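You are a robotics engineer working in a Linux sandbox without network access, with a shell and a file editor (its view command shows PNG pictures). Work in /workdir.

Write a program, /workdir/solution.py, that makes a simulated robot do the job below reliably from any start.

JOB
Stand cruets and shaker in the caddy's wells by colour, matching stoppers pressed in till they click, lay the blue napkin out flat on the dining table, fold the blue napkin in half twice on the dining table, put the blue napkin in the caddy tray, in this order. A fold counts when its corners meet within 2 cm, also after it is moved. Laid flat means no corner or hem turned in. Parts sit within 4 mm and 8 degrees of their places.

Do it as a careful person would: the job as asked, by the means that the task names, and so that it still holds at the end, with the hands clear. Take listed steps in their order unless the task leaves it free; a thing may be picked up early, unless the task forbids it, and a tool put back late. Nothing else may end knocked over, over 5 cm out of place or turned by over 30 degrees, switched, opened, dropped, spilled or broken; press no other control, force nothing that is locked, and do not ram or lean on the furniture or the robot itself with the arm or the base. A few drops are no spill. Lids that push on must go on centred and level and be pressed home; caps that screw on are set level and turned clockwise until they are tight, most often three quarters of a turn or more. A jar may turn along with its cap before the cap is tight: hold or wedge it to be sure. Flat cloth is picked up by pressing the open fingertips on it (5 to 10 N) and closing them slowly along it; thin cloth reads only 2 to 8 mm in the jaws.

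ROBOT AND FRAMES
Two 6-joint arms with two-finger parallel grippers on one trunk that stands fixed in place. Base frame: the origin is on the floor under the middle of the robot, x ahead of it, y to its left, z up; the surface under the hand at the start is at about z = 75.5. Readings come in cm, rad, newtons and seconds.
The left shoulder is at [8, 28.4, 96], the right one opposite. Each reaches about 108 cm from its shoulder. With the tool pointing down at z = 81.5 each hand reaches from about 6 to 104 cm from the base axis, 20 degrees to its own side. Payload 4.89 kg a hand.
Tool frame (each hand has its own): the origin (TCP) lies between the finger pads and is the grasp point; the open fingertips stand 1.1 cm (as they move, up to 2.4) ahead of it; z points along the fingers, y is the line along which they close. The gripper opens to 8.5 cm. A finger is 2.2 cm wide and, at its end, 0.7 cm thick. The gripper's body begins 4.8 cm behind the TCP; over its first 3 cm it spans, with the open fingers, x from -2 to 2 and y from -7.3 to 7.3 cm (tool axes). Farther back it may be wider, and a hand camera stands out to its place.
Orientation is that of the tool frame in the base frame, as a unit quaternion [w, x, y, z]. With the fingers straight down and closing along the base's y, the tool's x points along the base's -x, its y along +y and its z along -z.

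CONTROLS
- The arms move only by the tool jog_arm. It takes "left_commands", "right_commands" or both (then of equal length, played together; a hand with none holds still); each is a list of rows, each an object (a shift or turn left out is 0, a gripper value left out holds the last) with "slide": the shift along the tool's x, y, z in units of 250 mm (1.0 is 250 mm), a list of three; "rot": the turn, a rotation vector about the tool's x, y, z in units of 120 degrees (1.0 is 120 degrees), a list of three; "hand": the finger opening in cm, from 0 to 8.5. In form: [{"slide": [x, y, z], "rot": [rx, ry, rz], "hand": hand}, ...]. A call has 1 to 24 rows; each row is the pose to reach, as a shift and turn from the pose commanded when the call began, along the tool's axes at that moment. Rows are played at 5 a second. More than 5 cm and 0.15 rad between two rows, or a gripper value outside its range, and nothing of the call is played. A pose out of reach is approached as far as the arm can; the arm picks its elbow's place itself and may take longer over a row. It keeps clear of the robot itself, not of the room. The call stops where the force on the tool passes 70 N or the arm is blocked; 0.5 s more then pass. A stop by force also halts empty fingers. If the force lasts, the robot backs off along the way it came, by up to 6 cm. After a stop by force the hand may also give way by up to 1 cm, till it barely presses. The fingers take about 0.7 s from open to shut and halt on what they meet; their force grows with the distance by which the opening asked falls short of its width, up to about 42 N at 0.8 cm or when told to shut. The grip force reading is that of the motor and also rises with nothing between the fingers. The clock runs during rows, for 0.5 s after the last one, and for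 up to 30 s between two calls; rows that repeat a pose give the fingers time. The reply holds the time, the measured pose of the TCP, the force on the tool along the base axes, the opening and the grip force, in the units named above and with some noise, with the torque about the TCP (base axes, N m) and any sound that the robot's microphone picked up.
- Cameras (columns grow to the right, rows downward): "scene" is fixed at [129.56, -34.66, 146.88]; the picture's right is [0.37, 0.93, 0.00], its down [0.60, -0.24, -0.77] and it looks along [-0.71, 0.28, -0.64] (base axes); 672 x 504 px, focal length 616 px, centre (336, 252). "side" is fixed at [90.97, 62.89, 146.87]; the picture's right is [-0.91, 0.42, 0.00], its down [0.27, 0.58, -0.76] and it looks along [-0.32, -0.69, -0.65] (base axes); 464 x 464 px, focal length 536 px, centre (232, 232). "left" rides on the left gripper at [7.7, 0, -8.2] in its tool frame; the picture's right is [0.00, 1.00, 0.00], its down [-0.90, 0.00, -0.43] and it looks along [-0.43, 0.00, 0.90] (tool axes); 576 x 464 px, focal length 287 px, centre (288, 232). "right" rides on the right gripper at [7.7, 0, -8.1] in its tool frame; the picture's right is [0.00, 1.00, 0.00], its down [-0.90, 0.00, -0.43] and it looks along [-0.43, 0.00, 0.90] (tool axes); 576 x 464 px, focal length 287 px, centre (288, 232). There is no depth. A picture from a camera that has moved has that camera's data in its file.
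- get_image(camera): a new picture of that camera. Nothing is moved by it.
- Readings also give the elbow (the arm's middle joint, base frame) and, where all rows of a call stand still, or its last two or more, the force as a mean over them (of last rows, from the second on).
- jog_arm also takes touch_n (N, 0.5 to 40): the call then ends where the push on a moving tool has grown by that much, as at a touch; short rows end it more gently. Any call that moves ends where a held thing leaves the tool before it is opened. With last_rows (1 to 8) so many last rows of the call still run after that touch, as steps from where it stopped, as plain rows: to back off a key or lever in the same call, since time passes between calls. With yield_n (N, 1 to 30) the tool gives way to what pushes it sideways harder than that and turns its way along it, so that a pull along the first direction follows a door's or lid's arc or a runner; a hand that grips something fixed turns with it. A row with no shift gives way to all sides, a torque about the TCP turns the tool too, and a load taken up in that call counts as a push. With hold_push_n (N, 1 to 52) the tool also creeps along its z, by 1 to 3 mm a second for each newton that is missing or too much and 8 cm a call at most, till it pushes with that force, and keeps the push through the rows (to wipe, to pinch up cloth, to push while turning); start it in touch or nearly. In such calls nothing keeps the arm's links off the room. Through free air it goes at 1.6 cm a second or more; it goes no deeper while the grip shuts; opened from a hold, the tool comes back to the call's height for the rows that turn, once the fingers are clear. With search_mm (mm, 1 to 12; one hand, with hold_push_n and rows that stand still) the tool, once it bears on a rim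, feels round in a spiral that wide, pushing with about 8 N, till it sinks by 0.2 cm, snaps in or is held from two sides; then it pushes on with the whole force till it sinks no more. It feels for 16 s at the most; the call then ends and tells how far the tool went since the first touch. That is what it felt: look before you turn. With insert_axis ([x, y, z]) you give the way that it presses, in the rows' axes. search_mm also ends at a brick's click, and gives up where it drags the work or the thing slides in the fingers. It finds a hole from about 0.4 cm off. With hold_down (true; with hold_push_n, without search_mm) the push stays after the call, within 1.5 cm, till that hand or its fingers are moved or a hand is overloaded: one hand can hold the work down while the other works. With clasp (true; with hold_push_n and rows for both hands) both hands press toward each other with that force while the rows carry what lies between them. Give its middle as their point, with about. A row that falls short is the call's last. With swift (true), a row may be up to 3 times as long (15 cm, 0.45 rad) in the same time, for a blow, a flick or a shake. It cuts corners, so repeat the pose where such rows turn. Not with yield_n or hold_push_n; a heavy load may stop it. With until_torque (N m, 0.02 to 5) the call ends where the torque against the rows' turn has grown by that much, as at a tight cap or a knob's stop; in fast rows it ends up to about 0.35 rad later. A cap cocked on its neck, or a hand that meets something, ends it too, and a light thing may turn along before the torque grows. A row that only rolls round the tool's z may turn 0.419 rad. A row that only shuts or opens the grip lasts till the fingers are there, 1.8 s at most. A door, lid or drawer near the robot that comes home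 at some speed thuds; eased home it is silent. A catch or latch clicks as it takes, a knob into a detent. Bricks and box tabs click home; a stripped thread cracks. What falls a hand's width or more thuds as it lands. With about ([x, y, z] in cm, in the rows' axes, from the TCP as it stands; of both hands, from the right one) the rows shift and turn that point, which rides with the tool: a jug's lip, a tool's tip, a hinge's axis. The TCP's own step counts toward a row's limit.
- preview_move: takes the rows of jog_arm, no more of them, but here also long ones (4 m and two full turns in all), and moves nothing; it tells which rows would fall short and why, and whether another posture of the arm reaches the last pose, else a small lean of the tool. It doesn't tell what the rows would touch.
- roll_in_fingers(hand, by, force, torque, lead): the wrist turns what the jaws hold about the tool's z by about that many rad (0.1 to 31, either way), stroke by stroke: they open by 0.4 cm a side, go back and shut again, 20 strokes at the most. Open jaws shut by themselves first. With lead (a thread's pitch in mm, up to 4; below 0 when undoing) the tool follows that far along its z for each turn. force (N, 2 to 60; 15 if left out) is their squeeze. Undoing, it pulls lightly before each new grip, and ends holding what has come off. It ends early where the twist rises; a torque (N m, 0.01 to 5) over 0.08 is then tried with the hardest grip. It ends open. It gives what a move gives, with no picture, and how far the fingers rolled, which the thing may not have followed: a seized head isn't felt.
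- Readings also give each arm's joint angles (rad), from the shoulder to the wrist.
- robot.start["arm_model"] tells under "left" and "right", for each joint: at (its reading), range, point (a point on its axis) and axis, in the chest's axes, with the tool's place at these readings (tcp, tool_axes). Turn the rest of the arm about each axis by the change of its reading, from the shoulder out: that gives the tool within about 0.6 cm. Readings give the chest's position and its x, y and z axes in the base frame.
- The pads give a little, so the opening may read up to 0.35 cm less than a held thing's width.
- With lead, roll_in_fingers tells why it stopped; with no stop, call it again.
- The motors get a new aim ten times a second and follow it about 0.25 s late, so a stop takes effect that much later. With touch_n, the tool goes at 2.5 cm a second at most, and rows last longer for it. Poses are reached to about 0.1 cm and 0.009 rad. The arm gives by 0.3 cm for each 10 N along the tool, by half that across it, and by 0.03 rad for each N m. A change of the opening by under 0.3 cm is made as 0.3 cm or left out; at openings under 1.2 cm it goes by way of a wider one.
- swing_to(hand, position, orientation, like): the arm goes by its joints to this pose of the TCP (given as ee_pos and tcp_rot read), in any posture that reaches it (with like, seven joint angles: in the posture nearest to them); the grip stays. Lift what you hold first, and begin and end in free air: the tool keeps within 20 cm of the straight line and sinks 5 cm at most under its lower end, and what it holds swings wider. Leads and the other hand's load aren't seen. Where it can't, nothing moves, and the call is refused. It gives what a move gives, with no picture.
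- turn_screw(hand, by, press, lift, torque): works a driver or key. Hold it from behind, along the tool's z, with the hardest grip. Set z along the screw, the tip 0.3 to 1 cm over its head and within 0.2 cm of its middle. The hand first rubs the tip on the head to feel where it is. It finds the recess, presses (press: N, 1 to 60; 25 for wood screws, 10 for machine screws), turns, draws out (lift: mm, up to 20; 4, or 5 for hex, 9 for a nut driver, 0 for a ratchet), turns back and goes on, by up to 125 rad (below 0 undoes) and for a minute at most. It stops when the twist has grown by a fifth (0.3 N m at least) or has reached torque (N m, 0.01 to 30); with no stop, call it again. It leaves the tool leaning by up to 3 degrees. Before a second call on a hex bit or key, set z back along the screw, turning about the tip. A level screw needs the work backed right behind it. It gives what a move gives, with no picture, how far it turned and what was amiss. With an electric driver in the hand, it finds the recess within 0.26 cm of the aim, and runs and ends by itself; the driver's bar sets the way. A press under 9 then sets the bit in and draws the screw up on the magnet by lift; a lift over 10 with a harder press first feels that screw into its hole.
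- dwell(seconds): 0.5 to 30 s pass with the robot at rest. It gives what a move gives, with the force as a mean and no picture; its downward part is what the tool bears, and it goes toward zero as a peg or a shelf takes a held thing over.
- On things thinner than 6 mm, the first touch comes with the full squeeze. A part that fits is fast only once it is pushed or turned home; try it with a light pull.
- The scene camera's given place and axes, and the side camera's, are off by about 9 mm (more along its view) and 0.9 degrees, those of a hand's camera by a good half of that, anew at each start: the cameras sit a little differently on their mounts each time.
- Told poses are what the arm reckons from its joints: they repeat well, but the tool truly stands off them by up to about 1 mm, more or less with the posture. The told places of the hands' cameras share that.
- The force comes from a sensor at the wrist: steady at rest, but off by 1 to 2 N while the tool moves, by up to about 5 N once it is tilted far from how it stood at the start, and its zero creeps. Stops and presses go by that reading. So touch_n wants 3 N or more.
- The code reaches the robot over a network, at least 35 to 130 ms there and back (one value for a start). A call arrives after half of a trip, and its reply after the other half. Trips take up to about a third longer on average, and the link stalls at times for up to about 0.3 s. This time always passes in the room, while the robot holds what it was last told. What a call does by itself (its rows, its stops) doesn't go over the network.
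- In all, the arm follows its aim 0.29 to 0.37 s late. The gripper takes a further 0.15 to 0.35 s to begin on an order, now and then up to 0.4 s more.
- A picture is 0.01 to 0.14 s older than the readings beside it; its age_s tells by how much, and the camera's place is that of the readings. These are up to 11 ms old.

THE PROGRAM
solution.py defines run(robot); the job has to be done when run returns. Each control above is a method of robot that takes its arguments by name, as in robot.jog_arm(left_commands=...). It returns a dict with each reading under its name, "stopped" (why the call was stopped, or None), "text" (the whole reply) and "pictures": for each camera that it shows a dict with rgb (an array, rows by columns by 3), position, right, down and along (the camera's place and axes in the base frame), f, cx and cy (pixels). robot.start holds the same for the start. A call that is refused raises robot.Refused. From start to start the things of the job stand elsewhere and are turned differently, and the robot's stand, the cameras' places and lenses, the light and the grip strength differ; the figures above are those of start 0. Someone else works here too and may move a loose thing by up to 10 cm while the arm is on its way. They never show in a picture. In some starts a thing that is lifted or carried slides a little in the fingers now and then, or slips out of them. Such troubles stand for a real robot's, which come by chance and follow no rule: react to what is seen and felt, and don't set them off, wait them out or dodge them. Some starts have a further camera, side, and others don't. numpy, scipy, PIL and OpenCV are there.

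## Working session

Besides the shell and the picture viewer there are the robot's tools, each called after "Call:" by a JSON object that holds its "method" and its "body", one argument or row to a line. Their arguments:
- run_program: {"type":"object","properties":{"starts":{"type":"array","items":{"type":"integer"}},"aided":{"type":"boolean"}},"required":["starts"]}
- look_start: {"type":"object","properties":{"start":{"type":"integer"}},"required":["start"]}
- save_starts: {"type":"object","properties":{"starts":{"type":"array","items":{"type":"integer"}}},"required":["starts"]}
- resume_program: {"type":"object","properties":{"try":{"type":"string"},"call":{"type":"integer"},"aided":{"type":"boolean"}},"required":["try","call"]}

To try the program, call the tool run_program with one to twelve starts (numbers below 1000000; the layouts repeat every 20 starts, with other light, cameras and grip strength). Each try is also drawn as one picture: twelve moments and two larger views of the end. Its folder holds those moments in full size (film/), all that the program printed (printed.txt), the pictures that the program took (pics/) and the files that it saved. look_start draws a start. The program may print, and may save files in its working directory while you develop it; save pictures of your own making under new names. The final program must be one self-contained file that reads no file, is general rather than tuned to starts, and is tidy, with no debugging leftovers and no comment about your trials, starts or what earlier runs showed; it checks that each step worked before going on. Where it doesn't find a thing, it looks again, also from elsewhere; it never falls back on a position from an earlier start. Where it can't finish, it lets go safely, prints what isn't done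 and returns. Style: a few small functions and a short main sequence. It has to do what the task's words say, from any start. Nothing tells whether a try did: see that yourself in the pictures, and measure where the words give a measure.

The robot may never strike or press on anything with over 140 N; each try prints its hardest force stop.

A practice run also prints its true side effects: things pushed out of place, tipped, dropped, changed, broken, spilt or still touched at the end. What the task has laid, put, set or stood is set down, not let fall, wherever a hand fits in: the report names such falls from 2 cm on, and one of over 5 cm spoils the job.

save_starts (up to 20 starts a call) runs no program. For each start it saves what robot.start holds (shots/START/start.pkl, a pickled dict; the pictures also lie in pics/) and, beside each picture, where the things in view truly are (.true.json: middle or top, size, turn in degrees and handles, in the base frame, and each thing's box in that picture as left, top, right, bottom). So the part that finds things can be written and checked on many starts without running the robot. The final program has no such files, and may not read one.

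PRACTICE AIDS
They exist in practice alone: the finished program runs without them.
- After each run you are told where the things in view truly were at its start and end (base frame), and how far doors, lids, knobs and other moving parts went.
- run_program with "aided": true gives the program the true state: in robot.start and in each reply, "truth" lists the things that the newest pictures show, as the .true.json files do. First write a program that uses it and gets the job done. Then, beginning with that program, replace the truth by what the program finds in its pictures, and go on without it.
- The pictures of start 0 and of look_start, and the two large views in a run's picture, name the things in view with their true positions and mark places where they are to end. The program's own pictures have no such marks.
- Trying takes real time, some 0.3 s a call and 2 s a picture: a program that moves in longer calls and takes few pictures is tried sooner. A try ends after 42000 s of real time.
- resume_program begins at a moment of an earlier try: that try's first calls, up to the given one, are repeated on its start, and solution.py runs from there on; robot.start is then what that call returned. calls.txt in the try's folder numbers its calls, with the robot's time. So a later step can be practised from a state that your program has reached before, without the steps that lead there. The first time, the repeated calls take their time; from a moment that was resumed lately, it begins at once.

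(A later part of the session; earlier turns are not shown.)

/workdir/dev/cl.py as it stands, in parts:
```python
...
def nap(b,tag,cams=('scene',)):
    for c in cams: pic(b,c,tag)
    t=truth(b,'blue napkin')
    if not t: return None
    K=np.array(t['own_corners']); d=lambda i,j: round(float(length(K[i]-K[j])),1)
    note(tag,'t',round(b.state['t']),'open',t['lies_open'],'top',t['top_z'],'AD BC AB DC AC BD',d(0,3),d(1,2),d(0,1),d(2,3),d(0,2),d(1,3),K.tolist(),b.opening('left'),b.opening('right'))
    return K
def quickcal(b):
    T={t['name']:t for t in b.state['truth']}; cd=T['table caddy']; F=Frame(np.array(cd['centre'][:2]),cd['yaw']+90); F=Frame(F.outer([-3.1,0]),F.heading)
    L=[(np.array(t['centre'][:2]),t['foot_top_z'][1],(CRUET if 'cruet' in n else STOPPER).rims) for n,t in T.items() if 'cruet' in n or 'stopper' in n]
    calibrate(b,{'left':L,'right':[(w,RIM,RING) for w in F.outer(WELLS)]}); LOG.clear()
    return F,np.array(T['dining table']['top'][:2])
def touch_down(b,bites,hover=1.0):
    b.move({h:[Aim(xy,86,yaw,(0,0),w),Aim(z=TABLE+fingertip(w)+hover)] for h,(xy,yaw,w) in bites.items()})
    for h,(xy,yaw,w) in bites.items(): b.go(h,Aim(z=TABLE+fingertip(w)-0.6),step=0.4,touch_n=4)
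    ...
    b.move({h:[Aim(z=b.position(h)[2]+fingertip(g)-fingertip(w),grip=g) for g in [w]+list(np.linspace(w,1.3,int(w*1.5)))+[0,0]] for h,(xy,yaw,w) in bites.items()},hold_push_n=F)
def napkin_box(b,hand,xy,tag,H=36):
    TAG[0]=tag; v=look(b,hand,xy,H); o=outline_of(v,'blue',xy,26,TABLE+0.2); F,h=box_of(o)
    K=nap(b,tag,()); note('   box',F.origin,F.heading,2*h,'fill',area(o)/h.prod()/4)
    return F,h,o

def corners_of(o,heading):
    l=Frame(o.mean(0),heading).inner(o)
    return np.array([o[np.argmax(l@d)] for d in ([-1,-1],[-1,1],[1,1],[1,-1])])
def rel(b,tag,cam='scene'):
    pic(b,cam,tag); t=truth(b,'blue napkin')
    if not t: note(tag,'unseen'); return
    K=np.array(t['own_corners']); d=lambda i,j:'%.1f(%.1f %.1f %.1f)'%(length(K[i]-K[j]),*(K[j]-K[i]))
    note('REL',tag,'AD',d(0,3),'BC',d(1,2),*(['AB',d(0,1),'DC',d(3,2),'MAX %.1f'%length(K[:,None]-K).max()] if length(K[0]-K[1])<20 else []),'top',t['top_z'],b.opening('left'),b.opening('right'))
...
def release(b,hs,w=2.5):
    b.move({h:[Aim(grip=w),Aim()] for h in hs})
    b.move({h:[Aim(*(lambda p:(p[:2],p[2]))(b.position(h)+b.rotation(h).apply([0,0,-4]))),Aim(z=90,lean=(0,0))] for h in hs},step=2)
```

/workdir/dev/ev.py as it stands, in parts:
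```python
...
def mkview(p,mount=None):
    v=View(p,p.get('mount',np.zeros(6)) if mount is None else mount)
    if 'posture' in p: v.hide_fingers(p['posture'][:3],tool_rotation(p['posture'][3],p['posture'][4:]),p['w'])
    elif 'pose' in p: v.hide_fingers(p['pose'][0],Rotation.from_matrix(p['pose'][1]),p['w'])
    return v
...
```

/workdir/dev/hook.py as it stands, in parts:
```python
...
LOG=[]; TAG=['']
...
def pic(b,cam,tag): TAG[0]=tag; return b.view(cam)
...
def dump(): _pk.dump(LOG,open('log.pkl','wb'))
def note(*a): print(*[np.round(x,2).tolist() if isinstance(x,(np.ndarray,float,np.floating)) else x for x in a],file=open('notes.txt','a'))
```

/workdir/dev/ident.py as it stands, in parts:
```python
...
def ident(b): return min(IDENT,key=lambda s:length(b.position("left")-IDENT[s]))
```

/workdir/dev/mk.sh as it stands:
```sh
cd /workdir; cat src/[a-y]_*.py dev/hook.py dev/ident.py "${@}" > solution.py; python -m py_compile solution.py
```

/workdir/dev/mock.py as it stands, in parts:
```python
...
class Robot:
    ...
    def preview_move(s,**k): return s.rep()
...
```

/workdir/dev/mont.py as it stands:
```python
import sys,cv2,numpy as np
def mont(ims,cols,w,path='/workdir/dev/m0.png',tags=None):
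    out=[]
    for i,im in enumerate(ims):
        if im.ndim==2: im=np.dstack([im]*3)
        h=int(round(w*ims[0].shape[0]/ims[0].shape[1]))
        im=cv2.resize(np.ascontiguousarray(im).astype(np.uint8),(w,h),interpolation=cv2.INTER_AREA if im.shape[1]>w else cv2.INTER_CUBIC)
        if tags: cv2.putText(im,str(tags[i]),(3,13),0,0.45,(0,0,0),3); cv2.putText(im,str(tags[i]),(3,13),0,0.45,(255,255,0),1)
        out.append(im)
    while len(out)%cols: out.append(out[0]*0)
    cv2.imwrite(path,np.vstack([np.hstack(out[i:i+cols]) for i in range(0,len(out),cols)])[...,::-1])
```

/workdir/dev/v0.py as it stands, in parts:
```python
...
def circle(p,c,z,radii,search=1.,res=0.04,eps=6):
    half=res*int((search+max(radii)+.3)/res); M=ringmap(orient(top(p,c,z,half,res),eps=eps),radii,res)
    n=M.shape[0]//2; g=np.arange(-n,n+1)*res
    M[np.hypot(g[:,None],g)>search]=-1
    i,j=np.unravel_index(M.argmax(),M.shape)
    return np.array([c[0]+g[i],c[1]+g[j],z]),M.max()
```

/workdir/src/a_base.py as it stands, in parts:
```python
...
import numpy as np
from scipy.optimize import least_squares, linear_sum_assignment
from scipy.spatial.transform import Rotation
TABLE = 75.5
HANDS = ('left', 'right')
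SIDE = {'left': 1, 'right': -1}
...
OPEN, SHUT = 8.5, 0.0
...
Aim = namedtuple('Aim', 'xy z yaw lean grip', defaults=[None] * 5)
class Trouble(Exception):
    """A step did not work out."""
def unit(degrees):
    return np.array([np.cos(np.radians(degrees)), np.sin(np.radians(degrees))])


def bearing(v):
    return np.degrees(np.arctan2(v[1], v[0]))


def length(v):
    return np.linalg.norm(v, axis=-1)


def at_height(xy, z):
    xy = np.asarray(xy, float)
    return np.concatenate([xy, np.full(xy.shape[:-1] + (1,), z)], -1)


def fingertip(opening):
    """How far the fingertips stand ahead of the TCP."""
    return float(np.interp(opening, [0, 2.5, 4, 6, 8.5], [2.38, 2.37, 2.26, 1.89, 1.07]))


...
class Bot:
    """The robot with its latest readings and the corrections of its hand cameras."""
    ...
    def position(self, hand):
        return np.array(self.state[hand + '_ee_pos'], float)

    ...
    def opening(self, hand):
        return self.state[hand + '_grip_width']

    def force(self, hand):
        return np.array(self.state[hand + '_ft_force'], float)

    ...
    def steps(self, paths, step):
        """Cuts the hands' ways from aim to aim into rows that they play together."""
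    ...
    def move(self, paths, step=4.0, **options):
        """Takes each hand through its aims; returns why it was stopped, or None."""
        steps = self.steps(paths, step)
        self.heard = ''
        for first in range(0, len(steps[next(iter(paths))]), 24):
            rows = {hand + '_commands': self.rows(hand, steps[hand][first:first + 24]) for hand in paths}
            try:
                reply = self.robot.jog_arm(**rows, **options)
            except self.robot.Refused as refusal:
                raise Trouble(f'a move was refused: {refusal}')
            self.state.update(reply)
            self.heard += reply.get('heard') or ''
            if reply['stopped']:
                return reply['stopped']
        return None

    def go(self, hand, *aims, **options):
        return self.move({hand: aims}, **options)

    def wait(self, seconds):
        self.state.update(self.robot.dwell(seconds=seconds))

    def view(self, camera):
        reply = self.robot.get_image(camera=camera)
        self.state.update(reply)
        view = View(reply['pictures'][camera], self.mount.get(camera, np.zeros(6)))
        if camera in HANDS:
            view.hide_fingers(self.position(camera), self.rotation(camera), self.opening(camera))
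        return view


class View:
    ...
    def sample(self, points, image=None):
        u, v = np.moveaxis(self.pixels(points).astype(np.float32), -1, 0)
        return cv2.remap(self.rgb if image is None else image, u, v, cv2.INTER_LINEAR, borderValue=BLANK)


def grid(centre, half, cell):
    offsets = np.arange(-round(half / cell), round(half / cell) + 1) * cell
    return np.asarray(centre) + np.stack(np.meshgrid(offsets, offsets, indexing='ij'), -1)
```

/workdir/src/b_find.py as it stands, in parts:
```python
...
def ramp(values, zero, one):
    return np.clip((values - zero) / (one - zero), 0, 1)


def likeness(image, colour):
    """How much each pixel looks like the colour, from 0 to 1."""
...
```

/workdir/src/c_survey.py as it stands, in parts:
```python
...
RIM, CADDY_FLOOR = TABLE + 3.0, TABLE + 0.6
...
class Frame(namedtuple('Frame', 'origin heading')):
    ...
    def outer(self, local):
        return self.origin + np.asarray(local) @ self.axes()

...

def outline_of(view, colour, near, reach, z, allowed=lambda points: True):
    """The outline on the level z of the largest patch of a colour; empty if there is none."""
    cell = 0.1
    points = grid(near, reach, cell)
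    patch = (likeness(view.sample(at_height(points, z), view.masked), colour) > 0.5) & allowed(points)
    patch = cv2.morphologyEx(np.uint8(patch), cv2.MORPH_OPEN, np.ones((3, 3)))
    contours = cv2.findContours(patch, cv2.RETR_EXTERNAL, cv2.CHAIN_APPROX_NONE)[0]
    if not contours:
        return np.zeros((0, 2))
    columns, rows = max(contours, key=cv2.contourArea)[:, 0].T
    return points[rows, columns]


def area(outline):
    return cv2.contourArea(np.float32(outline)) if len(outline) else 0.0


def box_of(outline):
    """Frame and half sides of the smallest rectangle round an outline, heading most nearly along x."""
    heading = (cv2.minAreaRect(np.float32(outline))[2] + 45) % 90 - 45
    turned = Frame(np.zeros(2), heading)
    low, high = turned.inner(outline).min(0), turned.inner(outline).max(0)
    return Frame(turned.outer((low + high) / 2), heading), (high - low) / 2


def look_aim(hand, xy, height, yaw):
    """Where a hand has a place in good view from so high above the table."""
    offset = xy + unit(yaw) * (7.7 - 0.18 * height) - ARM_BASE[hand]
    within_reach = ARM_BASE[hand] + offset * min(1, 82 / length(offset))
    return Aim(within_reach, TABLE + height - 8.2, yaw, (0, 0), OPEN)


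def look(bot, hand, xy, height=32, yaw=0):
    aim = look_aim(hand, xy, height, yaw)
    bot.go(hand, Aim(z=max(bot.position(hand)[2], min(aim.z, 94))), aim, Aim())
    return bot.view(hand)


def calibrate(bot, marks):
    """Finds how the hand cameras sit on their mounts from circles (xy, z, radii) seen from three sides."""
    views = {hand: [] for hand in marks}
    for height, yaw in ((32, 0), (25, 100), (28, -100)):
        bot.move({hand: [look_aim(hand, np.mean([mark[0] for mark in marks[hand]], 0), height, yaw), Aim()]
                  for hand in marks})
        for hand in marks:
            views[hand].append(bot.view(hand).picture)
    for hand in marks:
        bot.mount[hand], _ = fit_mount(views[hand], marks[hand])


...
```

View /workdir/dev/m0.png

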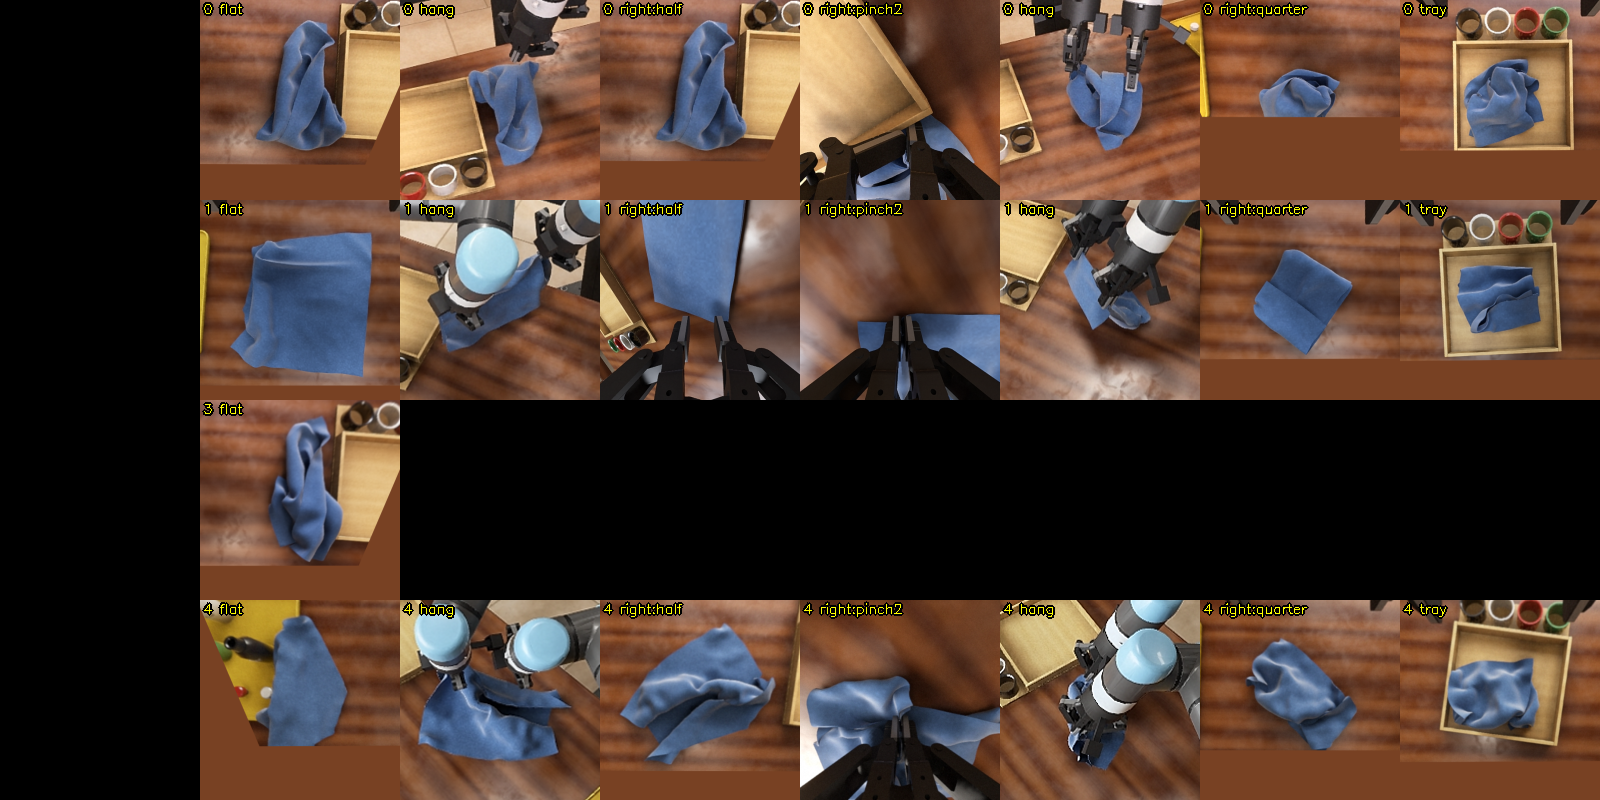

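```bash
cd /workdir; cat > src/e_cloth.py <<'E'


NAPKIN = 29.5

Corner = namedtuple('Corner', 'score xy inward')
Bite = namedtuple('Bite', 'xy yaw opening')


def napkin_outline(view, near, z=TABLE + 0.2):
    """The napkin's outline, anticlockwise, a point each millimetre, taken half way up the edge's blur."""
    points = grid(near, 30, 0.1)
    image = view.sample(at_height(points, z), view.masked).astype(np.float32)
    rough = np.uint8(likeness(image, 'blue') > 0.5)
    blueness = cv2.GaussianBlur(image[..., 2] - image[..., 0], (0, 0), 1.5)
    inside, outside = (cv2.erode(mask, np.ones((9, 9))).astype(np.float32) for mask in (rough, 1 - rough))
    cloth, ground = (cv2.GaussianBlur(blueness * mask, (0, 0), 8) / (cv2.GaussianBlur(mask, (0, 0), 8) + 1e-6)
                     for mask in (inside, outside))
    outline = largest_patch((inside > 0) | (outside == 0) & (blueness > (cloth + ground) / 2), points)
    if area(outline) < 40:
        raise Trouble('the napkin is not in view')
    outline = gaussian_filter1d(outline, 1.5, axis=0, mode='wrap')
    outline = outline if cv2.contourArea(np.float32(outline), True) > 0 else outline[::-1]
    way = np.cumsum(length(outline - np.roll(outline, 1, 0)))
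    return np.stack([np.interp(np.arange(0, way[-1], 0.1), way, part) for part in outline.T], -1)


def sharp_corners(outline):
    """The outline's tips in their order, scored by how much they look like a corner of the cloth."""
    def legs(reach):
        return ((np.roll(outline, shift, 0) - outline) @ [1, 1j] for shift in (-reach, reach))

    (ahead, behind), (near_ahead, near_behind) = legs(30), legs(10)
    wide, narrow = (np.angle(b / a, deg=True) % 360 for a, b in ((ahead, behind), (near_ahead, near_behind)))
    straight = ramp(np.minimum(abs(ahead), abs(behind)), 2.3, 2.85)
    scores = 0.05 + straight * np.exp(-((wide - 88) / 35) ** 2) * ramp(narrow, 145, 115)
    tips = np.flatnonzero((narrow == minimum_filter1d(narrow, 40, mode='wrap')) & (narrow < 165))
    return [Corner(scores[k], outline[k], np.angle(ahead[k], deg=True) + wide[k] / 2) for k in tips]


def best_edge(outline):
    """The two tips, left one first, that are most likely the ends of one hem."""
    corners, pairs = sharp_corners(outline), []
    for k, first in enumerate(corners):
        between = 0
        for second in corners[k + 1:] + corners[:k]:
            hem = second.xy - first.xy
            fits = ramp(length(hem), 12, 24) * ramp(length(hem), 35, 31) * (1.5 + abs(hem[1]) / length(hem))
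            pairs.append((first.score * second.score * (1.1 - between) * fits, first, second))
            between = max(between, second.score)
    _, first, second = max(pairs, key=lambda pair: pair[0])
    return sorted((first, second), key=lambda corner: -corner.xy[1])
E
python - <<'E'
s=open('src/c_survey.py').read()
i=s.index('def outline_of'); j=s.index('def area')
s=s[:i]+'''def largest_patch(mask, points):
    """The outline of the largest patch of a mask over a grid of points; empty if there is none."""
    patches = cv2.morphologyEx(np.uint8(mask), cv2.MORPH_OPEN, np.ones((3, 3)))
    contours = cv2.findContours(patches, cv2.RETR_EXTERNAL, cv2.CHAIN_APPROX_NONE)[0]
    if not contours:
        return np.zeros((0, 2))
    columns, rows = max(contours, key=cv2.contourArea)[:, 0].T
    return points[rows, columns]


'''+s[j:]
open('src/c_survey.py','w').write(s)
s=open('src/a_base.py').read()
s=s.replace("from scipy.optimize","from scipy.ndimage import gaussian_filter1d, minimum_filter1d\nfrom scipy.optimize")
open('src/a_base.py','w').write(s)
E
cat > dev/t6.py <<'E'
from ev import *
ims=[];T=[]
P=[]
for s in (0,3,4,9,13,19):
    st=pickle.load(open(f'/workdir/shots/{s}/start.pkl','rb')); P.append((f's{s}',dict(st['pictures']['right'],truth=[]),np.array([66,-5])))
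for f in sorted(glob.glob('/workdir/runs/02[234]_*/log.pkl')):
    L=pickle.load(open(f,'rb'))
    for p in L:
        if p['tag']=='flat' and p['cam']=='right': P.append((f[15:25],p,np.array([64,-3])))
for n,p,c in P:
    v=mkview(p); t0=time.time(); o=napkin_outline(v,c); dt=time.time()-t0; c=o.mean(0); im=v.sample(at_height(grid(c,20,.1)[::-1,::-1],75.7)).copy()
    px=lambda xy:tuple(map(int,(200-(np.asarray(xy)-c)*10)[::-1]))
    for q in o[::3]: cv2.circle(im,px(q),0,(255,255,0))
    for k in sharp_corners(o): cv2.putText(im,'%.1f'%k.score,px(k.xy),0,.6,(255,255,255),2)
    for k in best_edge(o): cv2.line(im,px(k.xy),px(k.xy+5*unit(k.inward)),(255,0,0),3)
    t=[t for t in p['truth'] if t['name']=='blue napkin']
    if t and t[0]['lies_open']>.7: print(n,t[0]['lies_open'],round(area(o)/NAPKIN**2,3),(2*box_of(o)[1]).round(1),[round(float(length(o-k[:2]).min()),2) for k in np.array(t[0]['own_corners'])],round(dt,2))
    ims.append(im);T.append(n)
mont(ims,7,220,tags=T)
E
cd dev; python t6.py
```

```text
22_start0/ 0.95 0.965 [29.6 29.9] [0.04, 0.16, 0.69, 0.11] 0.04
22_start3/ 0.82 0.849 [29.3 29.1] [0.05, 0.19, 0.6, 0.06] 0.04
22_start4/ 0.92 0.875 [28.5 28.5] [0.78, 0.63, 0.69, 0.9] 0.04
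23_start0/ 0.95 0.961 [29.7 30.4] [0.04, 0.17, 1.02, 0.11] 0.04
23_start3/ 0.96 0.993 [29.7 30.4] [0.07, 0.14, 0.17, 0.16] 0.04
23_start4/ 0.91 0.89 [29.3 29.2] [0.48, 0.27, 0.2, 0.38] 0.04
23_start5/ 0.95 0.967 [29.9 29.9] [0.17, 0.03, 0.07, 0.17] 0.04
23_start6/ 0.97 1.013 [29.9 30.8] [0.07, 0.35, 0.3, 0.19] 0.04
24_start1/ 0.75 0.751 [28.9 26.8] [0.2, 0.42, 1.72, 0.06] 0.04
```

View /workdir/dev/m0.png

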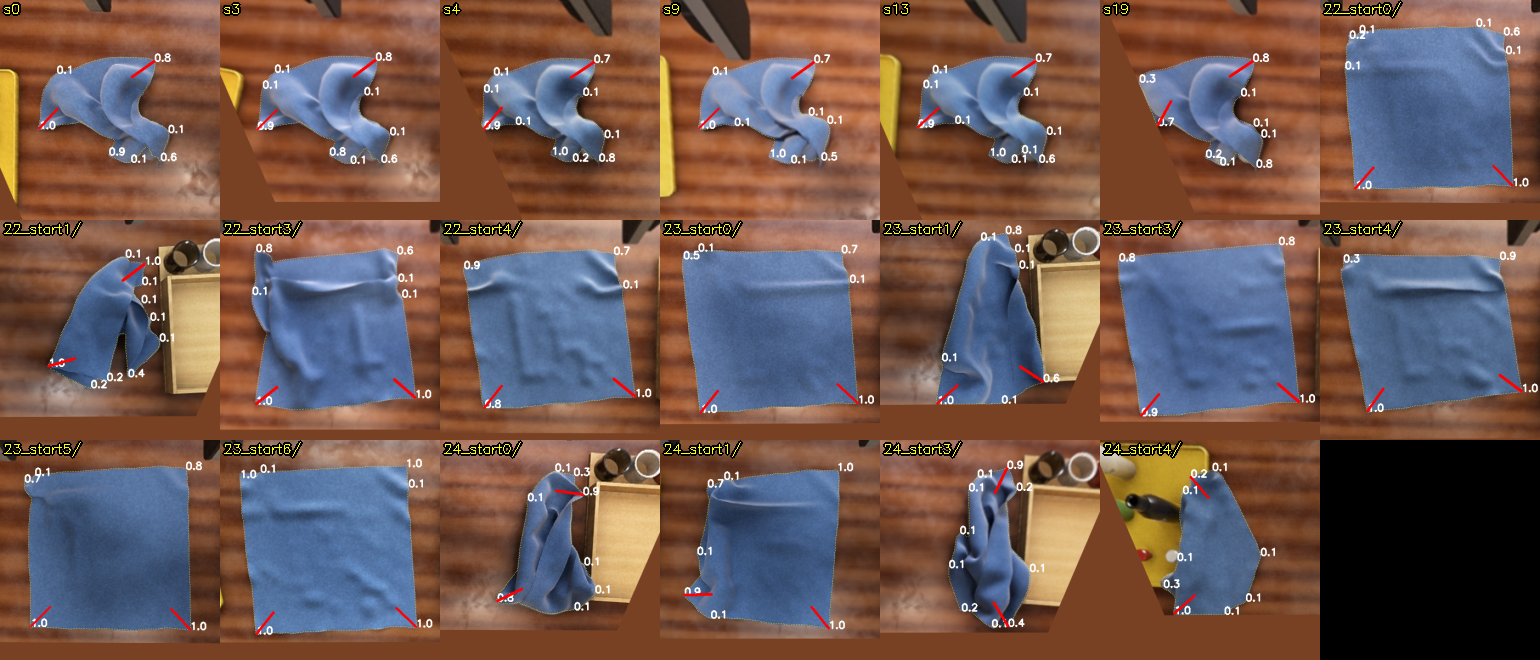

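```bash
cd /workdir/dev; cat > t7.py <<'E'
from ev import *
np.set_printoptions(suppress=True,linewidth=200)
for f in sorted(glob.glob('/workdir/runs/02[234]_start[046]/log.pkl'),key=lambda f:f[-9]):
    L=pickle.load(open(f,'rb')); p=[p for p in L if p['tag']=='flat' and p['cam']=='right'][0]
    m=p['mount']; print(f[14:25],m[:3].round(2),np.degrees(m[3:]).round(2),p['f'],p['posture'].round(1),p.get('age_s'),[k for k in p if k not in('rgb','truth')] if 0 else '')
E
python t7.py; cat ../runs/023_start4/pics/*right.json | head -c 600; sed -n 1,16p ../runs/023_start4/calls.txt
```

```text
023_start0/ [0.55 0.25 0.02] [-0.31 -0.05 -0.03] 287.4 [ 64.1  -4.6 103.4   0.2  -0.2  -0.3] 0.034 
024_start0/ [ 0.56  0.32 -0.05] [-0.22 -0.03 -0.03] 287.4 [ 64.2  -4.5 103.3  -0.1   0.2   0.2] 0.029 
022_start0/ [0.55 0.25 0.02] [-0.3  -0.05 -0.03] 287.4 [ 64.3  -4.5 103.3  -0.2  -0.1   0.3] 0.034 
022_start4/ [-0.06 -0.12 -0.26] [0.8  0.24 0.07] 287.4 [ 64.2  -4.5 103.4  -0.2  -0.   -0.1] 0.048 
024_start4/ [-0.02 -0.03 -1.53] [0.35 0.14 0.04] 287.4 [ 64.3  -4.5 103.4   0.2   0.2   0. ] 0.022 
023_start4/ [-0.03 -0.12 -0.95] [0.45 0.16 0.04] 287.4 [ 64.2  -4.5 103.3   0.   -0.1  -0.3] 0.045 
023_start6/ [0.82 0.3  0.21] [0.13 0.18 0.03] 287.4 [ 64.3  -4.5 103.3   0.    0.1   0.2] 0.052 
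{"position": [54.15, -28.59, 114.5], "right": [-0.0012, 1.0, -0.0014], "down": [0.902, 0.0018, 0.4318], "along": [0.4318, -0.0007, -0.902], "f": 287.4, "cx": 288.0, "cy": 232.0, "age_s": 0.039}{"position": [70.18, -37.31, 107.47], "right": [-0.0012, 1.0, -0.0016], "down": [0.9022, 0.0017, 0.4313], "along": [0.4313, -0.0009, -0.9022], "f": 287.4, "cx": 288.0, "cy": 232.0, "age_s": 0.039}{"position": [76.75, -41.56, 100.49], "right": [-0.9844, -0.1756, 0.0027], "down": [-0.1577, 0.8903, 0.4272], "along": [-0.0774, 0.4201, -0.9041], "f": 287.4, "cx": 288.0, "cy": 232.0, "age_s": 0.045}{"position"1 2.0 s jog_arm
2 2.1 s get_image
3 2.2 s get_image
4 6.0 s jog_arm
5 6.1 s get_image
6 6.2 s get_image
7 11.8 s jog_arm
8 13.3 s jog_arm
9 13.4 s get_image
10 13.6 s get_image
11 18.6 s jog_arm
12 18.7 s get_image
13 22.6 s jog_arm
14 24.9 s jog_arm
15 27.2 s jog_arm
16 35.6 s jog_arm
```

```bash
cd /workdir; python - <<'E'
s=open('src/c_survey.py').read()
s=s.replace("""    for height, yaw in ((32, 0), (25, 100), (28, -100)):
        bot.move({hand: [look_aim(hand, np.mean([mark[0] for mark in marks[hand]], 0), height, yaw), Aim()]
                  for hand in marks})""","""    middles = {hand: np.mean([mark[0] for mark in marks[hand]], 0) for hand in marks}
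    for shift, height, yaw in (((0, 0), 26, -90), ((0, 11), 34, 0), ((-5, -9), 26, 0), ((0, 0), 26, 90)):
        bot.move({hand: [look_aim(hand, middles[hand] + shift, height, yaw), Aim()] for hand in marks})""").replace("seen from three sides","seen from several sides")
open('src/c_survey.py','w').write(s)
s=open('src/a_base.py').read()
s=s.replace("""            if reply['stopped']:
                return reply['stopped']
""","""            if reply['stopped']:
                return reply['stopped']
            lag = max(length(self.position(hand) - steps[hand][:first + 24][-1][0][:3]) for hand in paths)
            if lag > 2 and 'hold_push_n' not in options:
                raise Trouble('an arm did not get to where it was sent')
""")
s=s.replace("""def at_height(""","""def wrapped(degrees):
    return (degrees + 180) % 360 - 180


def at_height(""")
open('src/a_base.py','w').write(s)
E
cat >> src/e_cloth.py <<'E'


def see_napkin(bot, near, height=36):
    """Looks at the napkin from right above, with the other hand out of the way."""
    park(bot, 'left')
    for _ in range(3):
        outline = napkin_outline(look(bot, 'right', near, height), near)
        middle = box_of(outline)[0].origin
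        if length(middle - near) < 6:
            break
        near = middle
    return outline


def gather(bot, bites, push=7):
    """Presses the open fingertips on the cloth and closes them slowly along it."""
    bot.move({hand: [Aim(bite.xy, None, bite.yaw, (0, 0), bite.opening), Aim(z=TABLE + 5)]
              for hand, bite in bites.items()})
    for hand, bite in bites.items():
        bot.go(hand, Aim(z=TABLE + fingertip(bite.opening) - 0.6), step=0.4, touch_n=4)
    count = int(1.5 * max(bite.opening for bite in bites.values()))
    bot.move({hand: [Aim(z=bot.position(hand)[2] + fingertip(grip) - fingertip(bite.opening), grip=grip)
                     for grip in (bite.opening, *np.linspace(bite.opening, 1.3, count), SHUT, SHUT)]
              for hand, bite in bites.items()}, hold_push_n=push)


def holding(bot, hands):
    return [hand for hand in hands if bot.opening(hand) > 0.1]


def spread_back(bot, ways, opening, drag=(0, 0)):
    """Opens the fingers on the table so that the outer one draws the gathered cloth out flat, and lifts them."""
    grips = (SHUT, SHUT, *np.arange(1.3, opening, 0.7), opening, opening)
    bot.move({hand: [Aim(bot.position(hand)[:2] + way * grip / 2, grip=grip) for grip in grips]
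              + [Aim(bot.position(hand)[:2] + way * opening / 2 + drag), Aim()]
              for hand, way in ways.items()}, step=0.8, hold_push_n=4)
    bot.move({hand: [Aim(z=TABLE + 13)] for hand in ways}, step=2)


def trail_down(bot, ends, heading, drop, travel, lean=0, floor=TABLE):
    """Lays hanging cloth down by drawing it along the heading; the fingertips stop over the ends."""
    way, (across, up) = unit(heading), fingertip(SHUT) * unit(90 - lean)
    course = ((0, drop + 2), (0.3, 0.85 * drop), (0.6, 0.5 * drop), (0.82, 0.18 * drop), (0.92, 1), (1, 0.3 + lean / 60))
    paths = {hand: [Aim(end + way * ((part - 1) * travel + across), floor + height + up, lean=way * lean)
                    for part, height in course] for hand, end in ends.items()}
    bot.move({hand: path[:1] for hand, path in paths.items()}, step=2.5)
    bot.move({hand: path[1:] for hand, path in paths.items()}, step=1.8)


def pull_taut(bot):
    """Moves the hands apart till the hem between them is just taut; returns how far apart they are."""
    def pull():
        bot.wait(0.5)
        return (bot.force('right') - bot.force('left'))[1] / 2

    slack, middle = pull(), (bot.position('left') + bot.position('right'))[:2] / 2
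    bot.move({hand: [Aim(middle + (0, 15 * SIDE[hand]))] for hand in HANDS}, step=0.25, touch_n=3)
    return length(bot.position('left') - bot.position('right')) - np.clip(pull() - slack - 0.5, 0, 6) / 5


def shake_out(bot, outline, site):
    """Lifts the napkin by the ends of a hem, lets it hang open and trails it down on the site."""
    corners = dict(zip(HANDS, best_edge(outline)))
    hem = corners['left'].xy - corners['right'].xy
    ahead = 1 if unit(bearing(hem) + 90) @ (outline.mean(0) - corners['right'].xy) > 0 else -1
    if length(hem) < 19:
        del corners[min(corners, key=lambda hand: corners[hand].score)]
    outward = {hand: bearing((ahead, SIDE[hand])) for hand in corners}
    bites, yaws = {}, {}
    for hand, corner in corners.items():
        turn = wrapped(outward[hand] + 180 - corner.inward)
        yaws[hand] = (corner.inward + turn / 2) % 180 - 90 + turn / 2
        bites[hand] = Bite(corner.xy + 3.0 * unit(corner.inward), yaws[hand] - turn, 4.0)
    gather(bot, bites)
    if len(holding(bot, bites)) < len(bites):
        bot.move({hand: [Aim(grip=4), Aim(), Aim(z=TABLE + 13)] for hand in bites})
        return
    start, span = site - (ahead * 12, 0), 19 * (len(bites) - 1)
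    bot.move({hand: [Aim(z=TABLE + 14), Aim(start + (0, SIDE[hand] * span / 2), TABLE + NAPKIN + 4, yaws[hand])]
              for hand in bites}, step=2.5)
    if len(holding(bot, bites)) == 2:
        span = pull_taut(bot)
    ends = {hand: site + (ahead * (NAPKIN / 2 - 5.5), SIDE[hand] * span / 2) for hand in bites}
    trail_down(bot, ends, 90 - 90 * ahead, NAPKIN - 3, NAPKIN)
    spread_back(bot, {hand: unit(outward[hand]) for hand in bites}, 4.4, (2 * ahead, 0))
E
cat >> src/c_survey.py <<'E'


def park(bot, hand):
    rest = np.array([55, 52 * SIDE[hand]])
    if length(bot.position(hand)[:2] - rest) > 1:
        bot.go(hand, Aim(z=max(bot.position(hand)[2], 94)), Aim(rest, 100, 0, (0, 0), OPEN))
E
python - <<'E'
s=open('dev/cl.py').read()
import re
def cut(s,name):
    i=s.index('def '+name+'('); j=re.search(r'\n(def |_move)',s[i:]); return s[:i]+(s[i+j.start()+1:] if j else '')
for n in ('park','touch_down','pinch','flatten','lay','napkin_box'): s=cut(s,n)
s=s.replace("; LOG.clear()","; note('mount',b.mount['left'],b.mount['right']); [p.update(tag='cal') for p in LOG]")
s+='''
def seen(b,near,tag,H=36):
    TAG[0]=tag; o=see_napkin(b,near,H); F,h=box_of(o); K=nap(b,tag,())
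    note('   box',tag,F.origin,F.heading,2*h,'area',area(o)/NAPKIN**2,'fill',area(o)/h.prod()/4,'gap',K is not None and np.array([length(o-k[:2]).min() for k in K])); return o
def flatten(b,site):
    for k in range(4):
        o=seen(b,site,'flat')
        if area(o)/NAPKIN**2>.96: return o
        shake_out(b,o,site); note('openings',b.opening('left'),b.opening('right'))
    raise Trouble('not flat')
_taut=pull_taut
def pull_taut(b):
    r=_taut(b); note('taut',r,length(b.position('left')-b.position('right')),b.force('right')-b.force('left')); pic(b,'side','taut'); return r
_gather=gather
def gather(b,bites,*a,**k):
    _gather(b,bites,*a,**k); note('gather',[(h,round(q.yaw),b.opening(h)) for h,q in bites.items()])
    for h in bites: pic(b,h,'gather')
def run(robot):
    b=Bot(robot)
    try: job(b)
    except Trouble as t: print('TROUBLE',t); note('TROUBLE',t)
    finally: dump()
'''
open('dev/cl.py','w').write(s)
E
cat > dev/e33.py <<'E'
def ok(b,paths):
    rows={h+'_commands':b.rows(h,[(np.r_[p],None) for p in v]) for h,v in paths.items()}
    t=b.robot.preview_move(**rows)['text']; PT.add(t[:200]); return t
PT=set()
def previews(b):
    b.move({h:[Aim((63,14*SIDE[h]),95,-90*SIDE[h],(0,0),0)] for h in HANDS})
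    def test(mid,psi,half,yaws,d,ln):
        P={h:[[*(mid+SIDE[h]*(half+e)*unit(a)+t*unit(d)),z,a+yaws[h],*(unit(d)*l)] for a,e,t,z,l in ((90,4,0,95,0),((90+psi)/2,2,0,95,0),(psi,0,0,95,0),(psi,0,-9,93,ln),(psi,0,0,86,ln),(psi,0,7.5,78.4,ln),(psi,0,7.5,88,0))] for h in HANDS}
        return ok(b,P)
    out={}
    for mid in ((63,0),(63,-15),(73,-10)):
        for psi in (30,45,60,120,135,150):
            for nm,half,yaws in (('wide',12.7,{'left':-180,'right':0}),('tight',6,{'left':-180,'right':0})):
                for d in (psi-90,psi+90):
                    for ln in (0,15,30): out[mid,psi,nm,d-psi,ln]=test(np.array(mid),psi,half,yaws,d,ln)
    _pk.dump(out,open('prev.pkl','wb'))
def job(b):
    s=ident(b)
    if s==0: return previews(b)
    V={1:(5,8.5),3:(4.5,7),4:(5,6),5:(6,8.5)}[s]; note(V); W1,W2=V
    caddy,tb=quickcal(b); e=tb[0]-40; site=np.array([e+17.5,tb[1]+0.5])
    o=flatten(b,site); A,B,C,D=Q=corners_of(o,box_of(o)[0].heading); v=unit(bearing(B+C-A-D))
    gather(b,{'left':Bite((B+C)/2-2*v,bearing(v),W1),'right':Bite((A+D)/2+2*v,bearing(-v),W1)})
    half=length(b.position('left')-b.position('right'))/2
    b.move({k:[Aim(z=TABLE+18),Aim(site+(0,SIDE[k]*half),yaw=90*SIDE[k])] for k in HANDS},step=2); rel(b,'hang1')
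    trail_down(b,{k:site+(-6.5,SIDE[k]*half) for k in HANDS},180,14.7-W1/2,19,30); rel(b,'down1'); release(b,HANDS)
    o=seen(b,site,'half'); rel(b,'half','right'); A,B,C,D=Q=corners_of(o,box_of(o)[0].heading)
    gather(b,{'right':Bite(Q.mean(0),bearing(A+D-B-C)+90,W2)},10); rel(b,'pinch2','right')
    b.go('right',Aim(z=TABLE+17),Aim(yaw=-90),step=1.5); rel(b,'hang2')
    trail_down(b,{'right':site+(-6.5,0)},180,14.7-W2/2,19,30); rel(b,'down2'); release(b,['right'])
    o=seen(b,site,'quarter',30); rel(b,'quarter','right'); A,B,C,D=Q=corners_of(o,box_of(o)[0].heading); u=unit(bearing(C+D-A-B))
    W=5; sp=(A+B)/2+1.7*u
    b.go('right',Aim(sp,84,bearing(u)-90,grip=W),Aim(z=80.5)); b.go('right',Aim(z=77),step=.4,touch_n=4)
    b.go('right',*[Aim(sp+u*(W-g)/2,grip=g) for g in (W,W,4.4,3.8,3.2,2.6,2,1.3,0,0)],hold_push_n=8); rel(b,'pinch3','right')
    b.go('right',Aim(z=TABLE+22),Aim(caddy.origin,yaw=caddy.heading-90),step=2); rel(b,'hang3')
    trail_down(b,{'right':caddy.outer([-5.3,0])},caddy.heading+180,12.5,14,20,CADDY_FLOOR+.2); rel(b,'down3'); release(b,['right'],2)
    TAG[0]='tray'; look(b,'right',caddy.origin,28); rel(b,'end','right')
E
sh dev/mk.sh dev/cl.py dev/e33.py; python dev/mock.py 0; python dev/mock.py 1; sed -i 's/>.96: return o/>FLAT: return o/' dev/cl.py; echo "FLAT=0.2" > /tmp/f.py; sh dev/mk.sh dev/cl.py dev/e33.py /tmp/f.py; python dev/mock.py 1; echo "FLAT=0.96" >> dev/cl.py; sh dev/mk.sh dev/cl.py dev/e33.py
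```

```text
mock ok 217 calls
TROUBLE not flat
mock ok 96 calls
mock ok 68 calls
```

```bash
cd /workdir && ls && ls src dev runs | head -120 && wc -l src/*.py dev/*.py
```

```text
__pycache__
dev
pics
runs
shots
solution.py
src
start0
dev:
cl.py
e1.py
e10.py
e11.py
e12.py
e13.py
e2.py
e20.py
e21.py
e22.py
e23.py
e24.py
e25.py
e3.py
e30.py
e31.py
e32.py
e33.py
e4.py
e5.py
e6.py
e7.py
e8.py
e9.py
ev.py
hook.py
ident.py
lib0.py
m0.png
m1.png
m2.png
mk.sh
mock.py
mont.py
sh.py
show.py
summ.py
t1.py
t2.py
t3.py
t4.py
t5.py
t6.py
t7.py
v0.py

runs:
002_start0
003_start0
004_start0
005_start0
006_start0
007_start0
008_start0
009_start0
010_start0
011_start0
012_start0
013_start0
014_start0
015_start0
015_start11
015_start12
015_start16
015_start6
015_start8
016_start0
017_start0
018_start1
018_start10
018_start2
018_start3
018_start4
018_start5
018_start7
018_start9
019_start10
019_start13
019_start14
019_start15
019_start3
019_start5
019_start7
019_start9
020_start11
020_start12
020_start16
020_start17
020_start19
020_start6
020_start9
021_start0
021_start1
021_start3
021_start4
021_start5
021_start6
022_start0
022_start1
022_start3
022_start4
023_start0
023_start1
023_start3
023_start4
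023_start5
023_start6
024_start0
024_start1
024_start3
024_start4

src:
a_base.py
b_find.py
c_survey.py
e_cloth.py
  177 src/a_base.py
  139 src/b_find.py
  120 src/c_survey.py
  136 src/e_cloth.py
   53 dev/cl.py
   19 dev/e1.py
   18 dev/e10.py
   19 dev/e11.py
   14 dev/e12.py
   19 dev/e13.py
   28 dev/e2.py
   15 dev/e20.py
   72 dev/e21.py
   11 dev/e22.py
   89 dev/e23.py
   90 dev/e24.py
   39 dev/e25.py
   18 dev/e3.py
   43 dev/e30.py
   38 dev/e31.py
   36 dev/e32.py
   37 dev/e33.py
   20 dev/e4.py
   19 dev/e5.py
   17 dev/e6.py
   20 dev/e7.py
   19 dev/e8.py
   24 dev/e9.py
   25 dev/ev.py
   14 dev/hook.py
    2 dev/ident.py
   87 dev/lib0.py
   33 dev/mock.py
   11 dev/mont.py
   22 dev/sh.py
   16 dev/show.py
   11 dev/summ.py
   34 dev/t1.py
   24 dev/t2.py
   19 dev/t3.py
   24 dev/t4.py
   21 dev/t5.py
   19 dev/t6.py
    5 dev/t7.py
   41 dev/v0.py
 1757 total
```

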